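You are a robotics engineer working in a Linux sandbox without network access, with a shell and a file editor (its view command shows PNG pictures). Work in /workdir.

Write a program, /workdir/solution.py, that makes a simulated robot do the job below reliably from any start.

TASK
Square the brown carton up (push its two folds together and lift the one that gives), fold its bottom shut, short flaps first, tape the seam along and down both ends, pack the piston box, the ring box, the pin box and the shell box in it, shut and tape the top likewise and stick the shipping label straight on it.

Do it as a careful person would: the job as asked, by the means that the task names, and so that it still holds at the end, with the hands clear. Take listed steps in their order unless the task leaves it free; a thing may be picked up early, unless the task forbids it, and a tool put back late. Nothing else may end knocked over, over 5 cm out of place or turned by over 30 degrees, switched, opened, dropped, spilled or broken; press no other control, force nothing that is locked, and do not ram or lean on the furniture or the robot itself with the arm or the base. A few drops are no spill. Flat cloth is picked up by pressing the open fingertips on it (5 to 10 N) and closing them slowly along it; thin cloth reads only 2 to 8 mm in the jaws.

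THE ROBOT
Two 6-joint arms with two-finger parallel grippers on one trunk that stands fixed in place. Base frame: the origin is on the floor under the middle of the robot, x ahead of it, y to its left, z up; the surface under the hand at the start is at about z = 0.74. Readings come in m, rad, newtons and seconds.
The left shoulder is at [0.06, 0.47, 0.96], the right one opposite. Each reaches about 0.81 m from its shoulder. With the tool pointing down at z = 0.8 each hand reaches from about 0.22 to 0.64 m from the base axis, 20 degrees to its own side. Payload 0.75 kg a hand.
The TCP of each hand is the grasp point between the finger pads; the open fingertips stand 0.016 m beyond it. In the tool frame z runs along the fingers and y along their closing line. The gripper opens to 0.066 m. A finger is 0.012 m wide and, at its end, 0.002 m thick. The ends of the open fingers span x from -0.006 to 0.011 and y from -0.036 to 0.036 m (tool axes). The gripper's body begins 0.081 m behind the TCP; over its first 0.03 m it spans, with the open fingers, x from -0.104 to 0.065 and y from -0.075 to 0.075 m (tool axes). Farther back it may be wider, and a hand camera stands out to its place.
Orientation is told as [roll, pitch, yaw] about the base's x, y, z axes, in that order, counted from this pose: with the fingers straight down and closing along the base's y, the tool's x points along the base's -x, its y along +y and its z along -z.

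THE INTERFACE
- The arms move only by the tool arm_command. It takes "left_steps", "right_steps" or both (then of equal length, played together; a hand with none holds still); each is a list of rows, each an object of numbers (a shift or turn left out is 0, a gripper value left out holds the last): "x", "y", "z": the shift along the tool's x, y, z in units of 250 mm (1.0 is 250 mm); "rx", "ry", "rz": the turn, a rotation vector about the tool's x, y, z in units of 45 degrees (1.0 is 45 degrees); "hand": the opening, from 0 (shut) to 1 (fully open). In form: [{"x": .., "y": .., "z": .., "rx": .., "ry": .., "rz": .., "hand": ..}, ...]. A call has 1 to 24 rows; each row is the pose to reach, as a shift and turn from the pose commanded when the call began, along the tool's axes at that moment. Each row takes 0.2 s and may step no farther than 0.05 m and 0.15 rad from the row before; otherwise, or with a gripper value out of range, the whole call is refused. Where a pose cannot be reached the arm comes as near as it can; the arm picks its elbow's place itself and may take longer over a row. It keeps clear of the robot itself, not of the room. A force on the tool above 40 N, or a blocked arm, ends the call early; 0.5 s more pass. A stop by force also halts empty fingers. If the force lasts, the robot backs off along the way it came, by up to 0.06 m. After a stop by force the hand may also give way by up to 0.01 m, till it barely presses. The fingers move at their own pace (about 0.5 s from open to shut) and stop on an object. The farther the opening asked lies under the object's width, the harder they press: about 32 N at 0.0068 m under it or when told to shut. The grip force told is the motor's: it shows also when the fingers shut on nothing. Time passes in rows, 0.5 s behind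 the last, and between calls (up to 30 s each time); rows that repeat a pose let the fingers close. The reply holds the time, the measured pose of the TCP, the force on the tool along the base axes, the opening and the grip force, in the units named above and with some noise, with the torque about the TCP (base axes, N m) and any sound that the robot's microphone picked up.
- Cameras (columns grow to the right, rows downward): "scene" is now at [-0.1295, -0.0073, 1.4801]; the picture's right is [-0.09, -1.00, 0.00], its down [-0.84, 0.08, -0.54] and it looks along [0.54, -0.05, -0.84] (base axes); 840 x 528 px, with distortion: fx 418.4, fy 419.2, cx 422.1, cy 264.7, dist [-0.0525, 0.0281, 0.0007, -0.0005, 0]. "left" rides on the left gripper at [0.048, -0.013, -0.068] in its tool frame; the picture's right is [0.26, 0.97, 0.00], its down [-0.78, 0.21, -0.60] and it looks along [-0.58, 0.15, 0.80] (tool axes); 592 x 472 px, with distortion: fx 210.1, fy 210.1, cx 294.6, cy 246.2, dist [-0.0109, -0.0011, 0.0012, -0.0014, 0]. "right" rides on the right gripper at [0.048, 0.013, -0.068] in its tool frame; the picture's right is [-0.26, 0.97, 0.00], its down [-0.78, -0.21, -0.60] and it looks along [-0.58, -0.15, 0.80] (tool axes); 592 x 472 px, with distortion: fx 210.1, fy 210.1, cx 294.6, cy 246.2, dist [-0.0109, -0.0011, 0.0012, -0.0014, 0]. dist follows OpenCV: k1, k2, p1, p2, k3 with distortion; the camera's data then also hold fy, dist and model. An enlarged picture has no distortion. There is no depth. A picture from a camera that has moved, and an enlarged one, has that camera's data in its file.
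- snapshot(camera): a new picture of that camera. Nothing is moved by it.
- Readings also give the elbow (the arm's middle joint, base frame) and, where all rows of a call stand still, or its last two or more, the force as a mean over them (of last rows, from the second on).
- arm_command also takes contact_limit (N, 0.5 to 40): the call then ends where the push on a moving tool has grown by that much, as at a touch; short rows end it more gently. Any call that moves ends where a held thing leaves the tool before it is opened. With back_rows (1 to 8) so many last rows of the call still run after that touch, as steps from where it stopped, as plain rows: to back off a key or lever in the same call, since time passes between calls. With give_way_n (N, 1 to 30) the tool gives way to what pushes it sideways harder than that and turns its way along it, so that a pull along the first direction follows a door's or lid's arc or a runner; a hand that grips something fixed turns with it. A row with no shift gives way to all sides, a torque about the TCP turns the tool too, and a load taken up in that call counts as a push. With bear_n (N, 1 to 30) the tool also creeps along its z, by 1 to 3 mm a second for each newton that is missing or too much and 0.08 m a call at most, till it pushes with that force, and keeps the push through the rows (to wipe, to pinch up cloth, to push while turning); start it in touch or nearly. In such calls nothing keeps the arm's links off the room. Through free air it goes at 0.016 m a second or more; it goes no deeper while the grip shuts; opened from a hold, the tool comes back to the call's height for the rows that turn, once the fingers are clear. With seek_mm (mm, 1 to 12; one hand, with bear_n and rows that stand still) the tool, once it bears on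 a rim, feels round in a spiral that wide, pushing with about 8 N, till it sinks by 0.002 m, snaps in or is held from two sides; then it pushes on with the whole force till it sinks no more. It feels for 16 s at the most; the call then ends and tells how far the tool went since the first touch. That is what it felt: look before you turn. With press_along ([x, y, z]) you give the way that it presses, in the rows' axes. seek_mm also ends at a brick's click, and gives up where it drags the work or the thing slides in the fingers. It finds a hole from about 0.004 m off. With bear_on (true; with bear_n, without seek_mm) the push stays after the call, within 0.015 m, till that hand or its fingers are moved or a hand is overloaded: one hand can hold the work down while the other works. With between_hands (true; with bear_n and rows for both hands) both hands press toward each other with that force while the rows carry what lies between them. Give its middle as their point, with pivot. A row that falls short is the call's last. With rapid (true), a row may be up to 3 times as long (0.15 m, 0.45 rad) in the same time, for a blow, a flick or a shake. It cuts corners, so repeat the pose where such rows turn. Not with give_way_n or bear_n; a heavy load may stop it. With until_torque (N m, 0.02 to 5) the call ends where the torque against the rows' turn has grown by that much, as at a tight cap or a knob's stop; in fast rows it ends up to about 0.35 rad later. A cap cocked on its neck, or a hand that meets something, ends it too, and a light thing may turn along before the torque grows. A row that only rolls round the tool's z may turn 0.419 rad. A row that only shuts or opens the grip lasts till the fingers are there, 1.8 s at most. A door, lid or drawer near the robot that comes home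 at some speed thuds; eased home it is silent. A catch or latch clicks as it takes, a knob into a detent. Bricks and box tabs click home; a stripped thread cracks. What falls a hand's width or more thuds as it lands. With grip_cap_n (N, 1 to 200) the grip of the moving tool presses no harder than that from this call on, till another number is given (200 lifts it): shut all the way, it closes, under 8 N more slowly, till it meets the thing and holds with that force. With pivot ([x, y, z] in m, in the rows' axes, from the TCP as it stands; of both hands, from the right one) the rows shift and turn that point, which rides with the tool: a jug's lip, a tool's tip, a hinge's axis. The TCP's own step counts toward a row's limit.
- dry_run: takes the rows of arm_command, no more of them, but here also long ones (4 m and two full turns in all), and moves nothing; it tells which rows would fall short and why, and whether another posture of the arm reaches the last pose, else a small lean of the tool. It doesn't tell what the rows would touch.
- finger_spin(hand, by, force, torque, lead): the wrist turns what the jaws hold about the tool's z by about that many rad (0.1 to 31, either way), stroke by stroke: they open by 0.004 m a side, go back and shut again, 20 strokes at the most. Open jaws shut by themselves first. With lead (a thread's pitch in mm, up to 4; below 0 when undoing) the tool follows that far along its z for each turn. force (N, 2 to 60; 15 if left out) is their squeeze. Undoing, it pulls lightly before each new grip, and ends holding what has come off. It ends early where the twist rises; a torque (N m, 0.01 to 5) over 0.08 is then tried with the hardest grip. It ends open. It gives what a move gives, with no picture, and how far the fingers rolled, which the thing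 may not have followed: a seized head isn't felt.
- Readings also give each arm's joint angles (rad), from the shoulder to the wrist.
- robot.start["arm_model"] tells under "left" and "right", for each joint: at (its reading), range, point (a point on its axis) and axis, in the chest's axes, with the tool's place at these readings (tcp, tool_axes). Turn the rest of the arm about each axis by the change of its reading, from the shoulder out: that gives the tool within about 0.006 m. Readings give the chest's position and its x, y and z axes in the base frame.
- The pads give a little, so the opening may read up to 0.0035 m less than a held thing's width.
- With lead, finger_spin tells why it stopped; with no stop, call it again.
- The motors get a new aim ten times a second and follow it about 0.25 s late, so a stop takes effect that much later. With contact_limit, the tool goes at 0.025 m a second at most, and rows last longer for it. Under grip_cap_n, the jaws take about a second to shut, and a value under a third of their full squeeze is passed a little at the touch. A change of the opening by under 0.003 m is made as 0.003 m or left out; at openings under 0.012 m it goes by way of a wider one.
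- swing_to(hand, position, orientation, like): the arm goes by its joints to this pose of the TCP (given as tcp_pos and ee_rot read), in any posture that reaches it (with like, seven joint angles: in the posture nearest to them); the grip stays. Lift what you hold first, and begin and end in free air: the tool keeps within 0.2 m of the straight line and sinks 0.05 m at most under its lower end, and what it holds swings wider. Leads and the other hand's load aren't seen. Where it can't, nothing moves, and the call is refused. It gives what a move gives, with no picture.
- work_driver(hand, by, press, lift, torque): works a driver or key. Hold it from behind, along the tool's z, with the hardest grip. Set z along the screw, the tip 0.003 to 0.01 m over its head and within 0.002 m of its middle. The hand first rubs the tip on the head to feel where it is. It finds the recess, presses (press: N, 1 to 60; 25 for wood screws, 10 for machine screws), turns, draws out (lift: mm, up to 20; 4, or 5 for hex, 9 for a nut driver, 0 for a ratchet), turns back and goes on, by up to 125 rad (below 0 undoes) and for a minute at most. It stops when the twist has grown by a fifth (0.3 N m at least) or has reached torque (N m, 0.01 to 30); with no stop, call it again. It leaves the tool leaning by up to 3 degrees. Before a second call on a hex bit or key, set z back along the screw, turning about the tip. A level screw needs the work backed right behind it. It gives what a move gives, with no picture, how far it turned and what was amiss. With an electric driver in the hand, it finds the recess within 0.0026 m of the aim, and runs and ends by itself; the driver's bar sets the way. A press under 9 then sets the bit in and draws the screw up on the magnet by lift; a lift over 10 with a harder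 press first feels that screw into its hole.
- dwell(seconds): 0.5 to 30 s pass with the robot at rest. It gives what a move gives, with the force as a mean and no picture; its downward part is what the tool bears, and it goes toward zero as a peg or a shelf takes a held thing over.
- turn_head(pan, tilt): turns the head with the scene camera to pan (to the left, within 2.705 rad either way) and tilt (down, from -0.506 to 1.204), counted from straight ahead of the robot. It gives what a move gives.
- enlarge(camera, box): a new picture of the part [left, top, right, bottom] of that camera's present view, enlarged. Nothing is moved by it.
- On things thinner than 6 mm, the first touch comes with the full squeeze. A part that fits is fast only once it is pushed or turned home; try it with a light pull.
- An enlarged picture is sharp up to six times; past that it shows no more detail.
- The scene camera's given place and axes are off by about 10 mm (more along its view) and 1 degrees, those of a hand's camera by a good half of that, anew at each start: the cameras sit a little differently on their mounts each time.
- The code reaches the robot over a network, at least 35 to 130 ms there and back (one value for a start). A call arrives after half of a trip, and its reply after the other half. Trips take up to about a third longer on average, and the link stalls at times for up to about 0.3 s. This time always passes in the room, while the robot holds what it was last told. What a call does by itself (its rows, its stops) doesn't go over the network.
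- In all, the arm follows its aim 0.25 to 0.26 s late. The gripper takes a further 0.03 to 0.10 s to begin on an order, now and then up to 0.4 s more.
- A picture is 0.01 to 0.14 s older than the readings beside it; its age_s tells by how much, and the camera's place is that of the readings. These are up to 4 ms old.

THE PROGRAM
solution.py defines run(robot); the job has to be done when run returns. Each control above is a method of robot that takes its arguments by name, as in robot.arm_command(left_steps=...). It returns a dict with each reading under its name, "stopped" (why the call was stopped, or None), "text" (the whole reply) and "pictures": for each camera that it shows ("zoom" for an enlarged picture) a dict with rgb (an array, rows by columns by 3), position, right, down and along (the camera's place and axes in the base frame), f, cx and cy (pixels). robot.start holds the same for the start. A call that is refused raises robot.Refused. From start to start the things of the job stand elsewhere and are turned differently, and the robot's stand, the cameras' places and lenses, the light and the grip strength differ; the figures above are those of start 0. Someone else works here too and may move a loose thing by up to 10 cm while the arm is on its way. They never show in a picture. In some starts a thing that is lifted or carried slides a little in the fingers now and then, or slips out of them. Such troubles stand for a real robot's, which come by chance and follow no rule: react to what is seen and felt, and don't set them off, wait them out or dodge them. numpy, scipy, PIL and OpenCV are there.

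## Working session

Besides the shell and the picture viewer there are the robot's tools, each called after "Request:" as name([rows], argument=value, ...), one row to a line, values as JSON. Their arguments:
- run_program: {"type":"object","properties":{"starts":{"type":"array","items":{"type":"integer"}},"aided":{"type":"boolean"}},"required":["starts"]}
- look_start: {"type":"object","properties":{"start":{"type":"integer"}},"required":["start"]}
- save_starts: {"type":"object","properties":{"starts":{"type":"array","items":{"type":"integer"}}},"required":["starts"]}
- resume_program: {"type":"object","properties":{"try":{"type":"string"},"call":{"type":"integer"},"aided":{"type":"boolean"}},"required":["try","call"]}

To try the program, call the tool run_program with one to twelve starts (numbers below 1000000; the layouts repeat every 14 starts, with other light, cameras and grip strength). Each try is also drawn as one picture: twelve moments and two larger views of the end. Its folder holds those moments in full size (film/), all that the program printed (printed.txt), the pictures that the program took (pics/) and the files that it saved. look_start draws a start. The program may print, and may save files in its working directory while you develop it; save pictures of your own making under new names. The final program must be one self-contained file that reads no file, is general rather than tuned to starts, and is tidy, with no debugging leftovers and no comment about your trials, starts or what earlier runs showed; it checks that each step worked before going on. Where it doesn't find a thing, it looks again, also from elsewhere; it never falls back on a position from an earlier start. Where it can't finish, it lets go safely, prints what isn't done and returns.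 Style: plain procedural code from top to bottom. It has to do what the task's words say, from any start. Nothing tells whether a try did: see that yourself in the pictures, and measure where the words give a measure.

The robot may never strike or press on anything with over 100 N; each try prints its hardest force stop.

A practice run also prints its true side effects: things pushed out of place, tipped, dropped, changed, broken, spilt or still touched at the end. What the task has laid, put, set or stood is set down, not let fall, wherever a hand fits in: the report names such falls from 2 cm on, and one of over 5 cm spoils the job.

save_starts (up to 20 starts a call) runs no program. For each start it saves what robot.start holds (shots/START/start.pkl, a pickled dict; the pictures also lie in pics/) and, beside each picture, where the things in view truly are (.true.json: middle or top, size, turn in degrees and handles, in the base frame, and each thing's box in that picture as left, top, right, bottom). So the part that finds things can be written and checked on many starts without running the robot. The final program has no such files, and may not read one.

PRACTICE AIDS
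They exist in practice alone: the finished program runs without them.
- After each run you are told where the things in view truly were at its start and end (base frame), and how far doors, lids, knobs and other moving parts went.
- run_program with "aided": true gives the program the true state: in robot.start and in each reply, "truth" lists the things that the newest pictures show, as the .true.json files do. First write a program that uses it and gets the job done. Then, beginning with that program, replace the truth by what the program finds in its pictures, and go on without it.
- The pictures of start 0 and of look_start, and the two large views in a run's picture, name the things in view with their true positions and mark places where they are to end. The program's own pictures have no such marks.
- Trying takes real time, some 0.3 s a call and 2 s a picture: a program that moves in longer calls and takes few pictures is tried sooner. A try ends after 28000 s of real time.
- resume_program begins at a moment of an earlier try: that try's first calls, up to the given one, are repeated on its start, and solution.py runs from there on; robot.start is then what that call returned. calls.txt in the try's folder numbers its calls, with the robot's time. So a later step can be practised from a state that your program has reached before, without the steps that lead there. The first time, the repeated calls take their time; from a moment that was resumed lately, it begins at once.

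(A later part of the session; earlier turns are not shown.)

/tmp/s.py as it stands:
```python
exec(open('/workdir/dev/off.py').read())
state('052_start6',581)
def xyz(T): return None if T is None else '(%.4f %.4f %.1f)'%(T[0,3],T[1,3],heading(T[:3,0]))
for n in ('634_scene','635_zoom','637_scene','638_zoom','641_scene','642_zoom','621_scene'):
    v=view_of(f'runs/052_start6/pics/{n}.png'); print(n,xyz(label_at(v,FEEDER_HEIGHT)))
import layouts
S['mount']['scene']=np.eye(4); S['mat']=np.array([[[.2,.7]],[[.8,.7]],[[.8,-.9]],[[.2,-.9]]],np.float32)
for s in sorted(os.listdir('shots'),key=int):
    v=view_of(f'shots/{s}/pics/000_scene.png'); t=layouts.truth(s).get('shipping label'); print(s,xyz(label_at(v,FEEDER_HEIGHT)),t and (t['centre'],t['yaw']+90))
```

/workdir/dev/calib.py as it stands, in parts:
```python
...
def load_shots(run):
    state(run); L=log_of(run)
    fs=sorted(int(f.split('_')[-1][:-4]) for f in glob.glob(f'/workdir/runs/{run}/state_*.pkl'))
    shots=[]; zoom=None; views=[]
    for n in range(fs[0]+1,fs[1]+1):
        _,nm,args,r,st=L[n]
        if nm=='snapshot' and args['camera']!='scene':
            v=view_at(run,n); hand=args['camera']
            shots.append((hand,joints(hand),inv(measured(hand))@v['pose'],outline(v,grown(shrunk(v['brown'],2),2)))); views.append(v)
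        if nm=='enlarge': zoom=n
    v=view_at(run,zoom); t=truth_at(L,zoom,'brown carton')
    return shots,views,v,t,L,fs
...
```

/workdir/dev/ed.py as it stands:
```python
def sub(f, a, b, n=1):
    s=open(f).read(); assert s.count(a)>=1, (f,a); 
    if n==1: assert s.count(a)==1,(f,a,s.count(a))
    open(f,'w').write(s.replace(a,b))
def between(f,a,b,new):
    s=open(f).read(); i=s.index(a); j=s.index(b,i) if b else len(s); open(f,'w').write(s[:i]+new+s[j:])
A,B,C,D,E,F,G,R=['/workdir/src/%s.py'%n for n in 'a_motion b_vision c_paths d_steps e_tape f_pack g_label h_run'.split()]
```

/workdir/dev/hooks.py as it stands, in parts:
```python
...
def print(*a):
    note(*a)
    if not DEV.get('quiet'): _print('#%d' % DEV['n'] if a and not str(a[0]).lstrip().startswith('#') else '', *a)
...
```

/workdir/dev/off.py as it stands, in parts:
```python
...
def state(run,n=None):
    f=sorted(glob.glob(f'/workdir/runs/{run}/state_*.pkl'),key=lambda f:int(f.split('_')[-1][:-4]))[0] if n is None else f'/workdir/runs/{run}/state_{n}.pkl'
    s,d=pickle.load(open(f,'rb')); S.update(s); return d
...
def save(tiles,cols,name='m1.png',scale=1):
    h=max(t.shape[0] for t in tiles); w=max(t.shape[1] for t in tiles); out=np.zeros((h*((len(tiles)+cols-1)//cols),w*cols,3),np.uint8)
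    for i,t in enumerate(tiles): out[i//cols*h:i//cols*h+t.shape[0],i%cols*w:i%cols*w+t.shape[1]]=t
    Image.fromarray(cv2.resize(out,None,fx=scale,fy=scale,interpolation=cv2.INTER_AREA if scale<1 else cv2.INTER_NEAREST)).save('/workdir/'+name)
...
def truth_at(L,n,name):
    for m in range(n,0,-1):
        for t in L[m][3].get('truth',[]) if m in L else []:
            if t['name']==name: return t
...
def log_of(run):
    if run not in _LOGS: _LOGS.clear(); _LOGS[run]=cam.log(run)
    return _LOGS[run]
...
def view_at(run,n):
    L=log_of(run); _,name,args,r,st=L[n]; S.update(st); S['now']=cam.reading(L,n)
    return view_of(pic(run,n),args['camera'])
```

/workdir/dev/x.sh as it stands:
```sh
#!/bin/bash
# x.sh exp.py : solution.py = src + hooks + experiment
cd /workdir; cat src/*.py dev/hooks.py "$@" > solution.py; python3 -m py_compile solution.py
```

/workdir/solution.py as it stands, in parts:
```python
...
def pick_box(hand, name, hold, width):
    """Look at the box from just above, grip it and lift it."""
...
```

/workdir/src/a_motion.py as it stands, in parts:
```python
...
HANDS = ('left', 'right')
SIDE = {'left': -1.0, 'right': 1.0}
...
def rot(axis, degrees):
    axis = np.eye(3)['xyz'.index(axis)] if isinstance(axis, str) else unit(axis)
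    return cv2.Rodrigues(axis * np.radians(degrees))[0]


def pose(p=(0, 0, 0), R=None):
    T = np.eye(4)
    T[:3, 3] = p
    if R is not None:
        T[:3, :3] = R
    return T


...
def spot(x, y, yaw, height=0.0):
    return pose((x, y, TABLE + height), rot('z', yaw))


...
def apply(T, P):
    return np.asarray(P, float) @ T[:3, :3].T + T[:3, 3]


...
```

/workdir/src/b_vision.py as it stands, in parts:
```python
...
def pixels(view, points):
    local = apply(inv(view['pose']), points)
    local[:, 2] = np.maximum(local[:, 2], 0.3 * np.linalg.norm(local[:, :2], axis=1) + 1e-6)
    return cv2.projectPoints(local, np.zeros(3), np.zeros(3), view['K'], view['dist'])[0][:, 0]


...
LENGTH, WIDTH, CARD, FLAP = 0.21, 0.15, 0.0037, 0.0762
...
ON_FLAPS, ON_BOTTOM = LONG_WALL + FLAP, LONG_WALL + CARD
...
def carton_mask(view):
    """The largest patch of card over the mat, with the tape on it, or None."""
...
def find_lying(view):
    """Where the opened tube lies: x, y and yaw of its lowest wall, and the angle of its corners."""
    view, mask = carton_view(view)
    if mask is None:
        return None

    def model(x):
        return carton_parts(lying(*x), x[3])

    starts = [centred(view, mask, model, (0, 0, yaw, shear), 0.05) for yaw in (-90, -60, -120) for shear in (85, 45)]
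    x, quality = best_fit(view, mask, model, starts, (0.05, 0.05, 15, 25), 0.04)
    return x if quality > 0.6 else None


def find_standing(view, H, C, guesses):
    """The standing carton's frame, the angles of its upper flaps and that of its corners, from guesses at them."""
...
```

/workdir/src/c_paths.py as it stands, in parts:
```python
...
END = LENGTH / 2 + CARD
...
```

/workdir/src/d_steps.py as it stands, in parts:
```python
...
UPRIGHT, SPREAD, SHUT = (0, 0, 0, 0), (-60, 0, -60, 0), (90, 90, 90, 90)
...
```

```bash
cd /workdir && cat > /tmp/p.py <<'EOF'
exec(open('/workdir/dev/ed.py').read())
sub(B,"""(0.05, 0.05, 15, 25), 0.04)
    return x if quality > 0.6 else None""","""(0.05, 0.05, 15, 25), 0.04)
    return x if quality > 0.75 else None""")
EOF
python /tmp/p.py; sed -n 9,26p runs/064_start40/notes.txt | cut -c1-170; grep -n -B4 -A4 "slipped" runs/064_start17/notes.txt runs/062_start27/notes.txt | cut -c1-190; cat > dev/t1.py <<'EOF'
exec(open('/workdir/dev/off.py').read())
tiles=[]
run='064_start40'; state(run); L=log_of(run)
for n in range(288,312):
    _,nm,args,r,st=L[n]
    print(n,nm,args.get('camera'),end='; ')
    if nm=='enlarge' or nm=='snapshot' and args['camera']!='scene': v=view_at(run,n); tiles.append(cv2.resize(v['rgb'],(400,310)))
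save(tiles,4)
EOF
python dev/t1.py
```

```text
MARK 208 shut_and_tape  t=384
  #265 roll: heard: rip, rip, rip
  #266 roll: heard: rip
#266 leg roller [ 57  16 191] believed [ 62  -4 187] phi 268 side 3 twist 0 droop 53 [0.296, -0.182, 0.866] -40.0
  #268 roll: heard: rip, rip, rip, rip
#269 leg roller [-107   14  189] believed [-102   -1  189] phi 302 side 3 twist -1 droop 52 [0.297, -0.18, 0.866] -40.0
  #270 roll: heard: rip
#271 leg roller [-118   18  161] believed [-103    1  180] phi 323 side 4 twist 0 droop 53 [0.297, -0.18, 0.866] -40.0
  #272 roll: heard: snap
shut and tape: the tape does not run all along the seam and down both ends
  #350 roll: heard: rip, rip, rip
  #351 roll: heard: rip
#351 leg roller [ 58   8 190] believed [ 64  -5 189] phi 268 side 1 twist -1 droop 52 [0.3, -0.176, 0.866] -39.0
  #353 roll: heard: rip, rip, rip, rip
#354 leg roller [-107    6  187] believed [-105   -1  188] phi 302 side 0 twist -1 droop 51 [0.3, -0.176, 0.866] -39.0
  #355 roll: heard: rip
#356 leg roller [-116    5  159] believed [-102    0  178] phi 323 side -0 twist -0 droop 51 [0.3, -0.176, 0.866] -39.0
  #357 roll: heard: snap
runs/064_start17/notes.txt-7-#254 =  [0.305, 0.016, 0.866] -92.0 90
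runs/064_start17/notes.txt-8-MARK 254 shut_and_tape  t=430
runs/064_start17/notes.txt-9-  #262 fold_short_flaps STOPPED: stopped in row 2 (left hand): the held thing left the tool; the commanded pose is now the 
runs/064_start17/notes.txt-10-  #304 take_gun STOPPED: stopped in row 8 (right hand): the held thing left the tool; the commanded pose is now the
runs/064_start17/notes.txt:11:shut and tape: the tape gun slipped out
runs/064_start17/notes.txt-12-  #349 roll: heard: rip, rip
runs/064_start17/notes.txt-13-  #350 roll: heard: rip
runs/064_start17/notes.txt-14-#350 leg roller [ 57  -9 189] believed [ 62  -4 190] phi 270 side -0 twist 0 droop 49 [0.3, -0.201, 0.866] -44.0
runs/064_start17/notes.txt-15-  #352 roll: heard: rip, rip, rip, rip
--
runs/062_start27/notes.txt-25-MARK 355 pack_box ring box t=636
runs/062_start27/notes.txt-26-MARK 384 pack_box pin box t=676
runs/062_start27/notes.txt-27-  #402 pick_box STOPPED: stopped in row 5 (left hand): the held thing left the tool; the commanded pose is now the 
runs/062_start27/notes.txt-28-pack box: the arms were stopped: stopped in row 5 (left hand): the held thing left the tool; the commanded pose is now the measured one
runs/062_start27/notes.txt:29:pack box: the pin box slipped out
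runs/062_start27/notes.txt-30-MARK 472 pack_box shell box t=800
runs/062_start27/notes.txt-31-    piston box [  0 -40  30] yaw 90 tilt 0 
runs/062_start27/notes.txt-32-    ring box [40 34 17] yaw 89 tilt 0 
runs/062_start27/notes.txt-33-    pin box [-31  13  19] yaw -0 tilt 7 
runs/062_start27/notes.txt-34-    shell box [-23  47  20] yaw -0 tilt 6 
runs/062_start27/notes.txt-35-MARK 498 shut_and_tape  t=836
runs/062_start27/notes.txt-36-  #507 fold_short_flaps STOPPED: stopped in row 2 (right hand): the held thing left the tool; the commanded pose is now the
runs/062_start27/notes.txt-37-  #546 take_gun STOPPED: stopped in row 13 (right hand): the held thing left the tool; the commanded pose is now th
runs/062_start27/notes.txt:38:shut and tape: the tape gun slipped out
runs/062_start27/notes.txt-39-  #589 roll: heard: rip, snap, rip, rip
runs/062_start27/notes.txt-40-  #590 roll: heard: rip, rip
runs/062_start27/notes.txt-41-#590 leg roller [ 49   5 116] believed [ 66  -2 121] phi 267 side 3 twist 3 droop 57 [0.411, -0.091, 0.792] -50.0
runs/062_start27/notes.txt-42-  #592 roll: heard: rip, rip, rip, rip
288 snapshot scene; 289 enlarge scene; 290 arm_command None; 291 arm_command None; 292 snapshot left; 293 snapshot right; 294 arm_command None; 295 arm_command None; 296 snapshot scene; 297 enlarge scene; 298 snapshot scene; 299 enlarge scene; 300 arm_command None; 301 arm_command None; 302 snapshot left; 303 snapshot right; 304 arm_command None; 305 arm_command None; 306 snapshot scene; 307 enlarge scene; 308 snapshot scene; 309 enlarge scene; 310 snapshot scene; 311 enlarge scene; 
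```

View /workdir/m1.png

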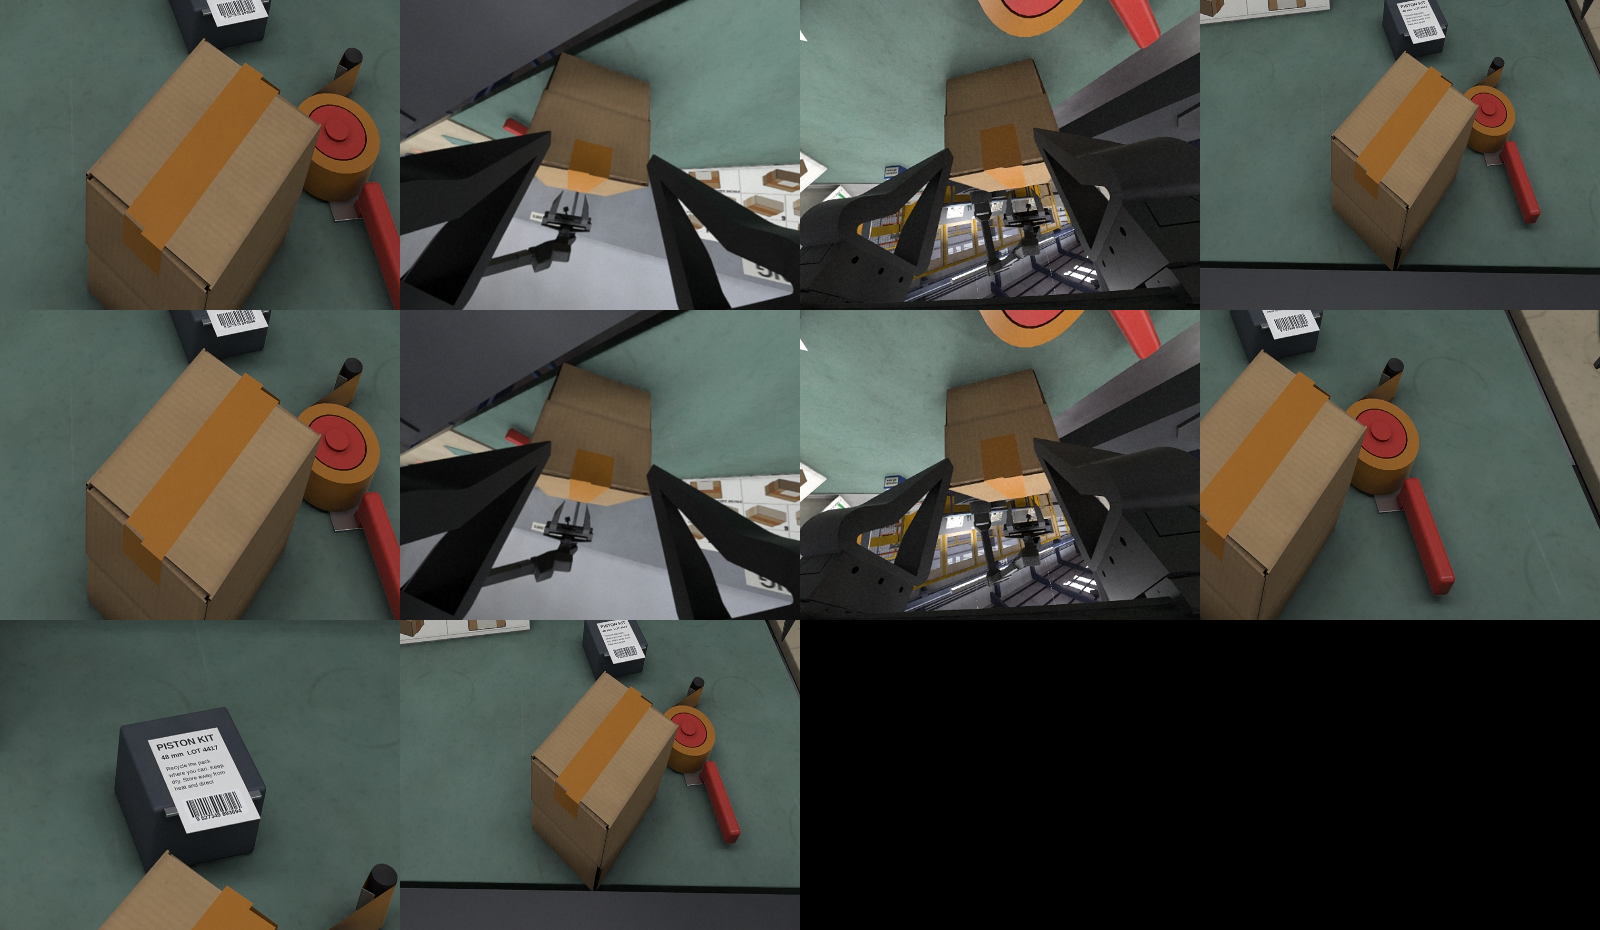

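```bash
cd /workdir; cat > dev/tails.py <<'EOF'
"""lengths of the tape's tails, from the hands' pictures"""
exec(open('/workdir/dev/off.py').read())
_cv=carton_view
for run in sys.argv[1:]:
    state(run); L=log_of(run); out=[]
    for n in sorted(L):
        if n<150 or n+1 not in L: continue
        if L[n][1]=='snapshot' and L[n][2]['camera']=='left' and L[n+1][1]=='snapshot' and L[n+1][2]['camera']=='right':
            t=truth_at(L,n,'brown carton'); H=ON_FLAPS if t['centre'][2]>0.83 else ON_BOTTOM
            zs=[m for m in range(n-8,n) if L[m][1]=='enlarge']; v=view_at(run,zs[-2]); carton_view=lambda view:(view,carton_mask(view))
            r=find_standing(v,H,spot(0.36,-0.15,-46),[SHUT]); 
            if r is None: out.append('?'); continue
            Cc=r[0] if r[0][:2,0]@(0.4,-1)>0 else r[0]@pose(R=rot('z',180))
            v=view_at(run,zs[-1]); ys=np.arange(-0.05,0.05,0.001); offs=[]
            for x in (-0.085,0.085):
                p=pixels(v,apply(Cc,[(x,y,H+CARD) for y in ys])).round().astype(int); p=np.clip(p,0,np.subtract(v['mat'].shape[::-1],1)); offs.append(ys[v['orange'][p[:,1],p[:,0]]].mean()*1000)
            tails=[]
            for k,hand in enumerate(HANDS):
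                v=view_at(run,n+k); zz=np.arange(0.004,0.09,0.001); best=[]
                for y in (-0.008,0,0.008):
                    p=pixels(v,apply(Cc,[(SIDE[hand]*END,y+offs[k]/1000,H+CARD-z) for z in zz])).round().astype(int); o=v['orange'][p[:,1],p[:,0]]
                    best.append(zz[o].max()*1000 if o.any() else 0)
                tails.append(np.median(best))
            out.append('%s near %.0f far %.0f off %.0f,%.0f'%('B' if H==ON_FLAPS else 'T',*tails,*offs))
    print(run,' | '.join(out),flush=True)
EOF
R=($(ls runs | grep -E '^06[234]')); (python dev/tails.py ${R[@]:0:12} > /tmp/a.txt 2>&1 &  python dev/tails.py ${R[@]:12} > /tmp/b.txt 2>&1; wait); cat /tmp/a.txt /tmp/b.txt
```

```text
062_start14 B near 60 far 62 off -0,-1 | T near 89 far 89 off 0,-2
062_start21 B near 61 far 63 off -1,-1 | T near 89 far 89 off 0,-1
062_start23 B near 59 far 63 off 0,-1 | T near 89 far 89 off 0,-1 | T near 89 far 89 off 0,-1 | T near 89 far 89 off 1,-1 | T near 89 far 89 off 0,-1 | T near 89 far 89 off 0,-0 | T near 89 far 89 off 0,0 | T near 89 far 89 off 0,-1
062_start24 
062_start25 B near 61 far 65 off -1,-0 | T near 89 far 89 off 0,-0
062_start26 B near 61 far 59 off -0,-2 | T near 89 far 89 off 0,-0
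062_start27 B near 60 far 64 off -0,-1 | T near 89 far 89 off -0,-1
062_start29 B near 61 far 64 off -0,-1 | T near 89 far 89 off 0,-0
063_start14 B near 59 far 63 off -0,-1 | T near 89 far 89 off 0,-1
063_start16 
063_start18 B near 62 far 62 off -0,-1 | T near 89 far 89 off 0,-1
063_start19 B near 60 far 63 off 0,-1 | T near 89 far 89 off 0,-0
063_start20 
063_start23 B near 60 far 62 off 0,-1 | T near 89 far 89 off 0,-1
063_start24 B near 61 far 62 off 0,-1 | T near 89 far 89 off 0,-1
063_start29 B near 61 far 64 off -0,-1 | T near 89 far 89 off 0,-1
064_start16 B near 55 far 64 off -0,-1
064_start17 B near 61 far 61 off -1,-2 | T near 89 far 89 off 0,-1
064_start20 B near 60 far 62 off -1,-1 | T near 89 far 89 off 0,-1
064_start22 B near 59 far 63 off 0,-1
064_start31 B near 61 far 62 off -1,-1 | T near 89 far 89 off 1,-0
064_start36 B near 61 far 63 off -0,-1
064_start40 B near 40 far 60 off 0,-2 | B near 39 far 60 off 0,-1 | B near 59 far 60 off 0,-1 | T near 89 far 89 off 0,-0
064_start41 B near 60 far 65 off 0,-1 | T near 89 far 89 off 0,-0
```

```bash
cd /workdir
dev/x.sh dev/e0.py; python -c "import ast;ast.parse(open('/workdir/solution.py').read())"
```

```text
(no output)
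```

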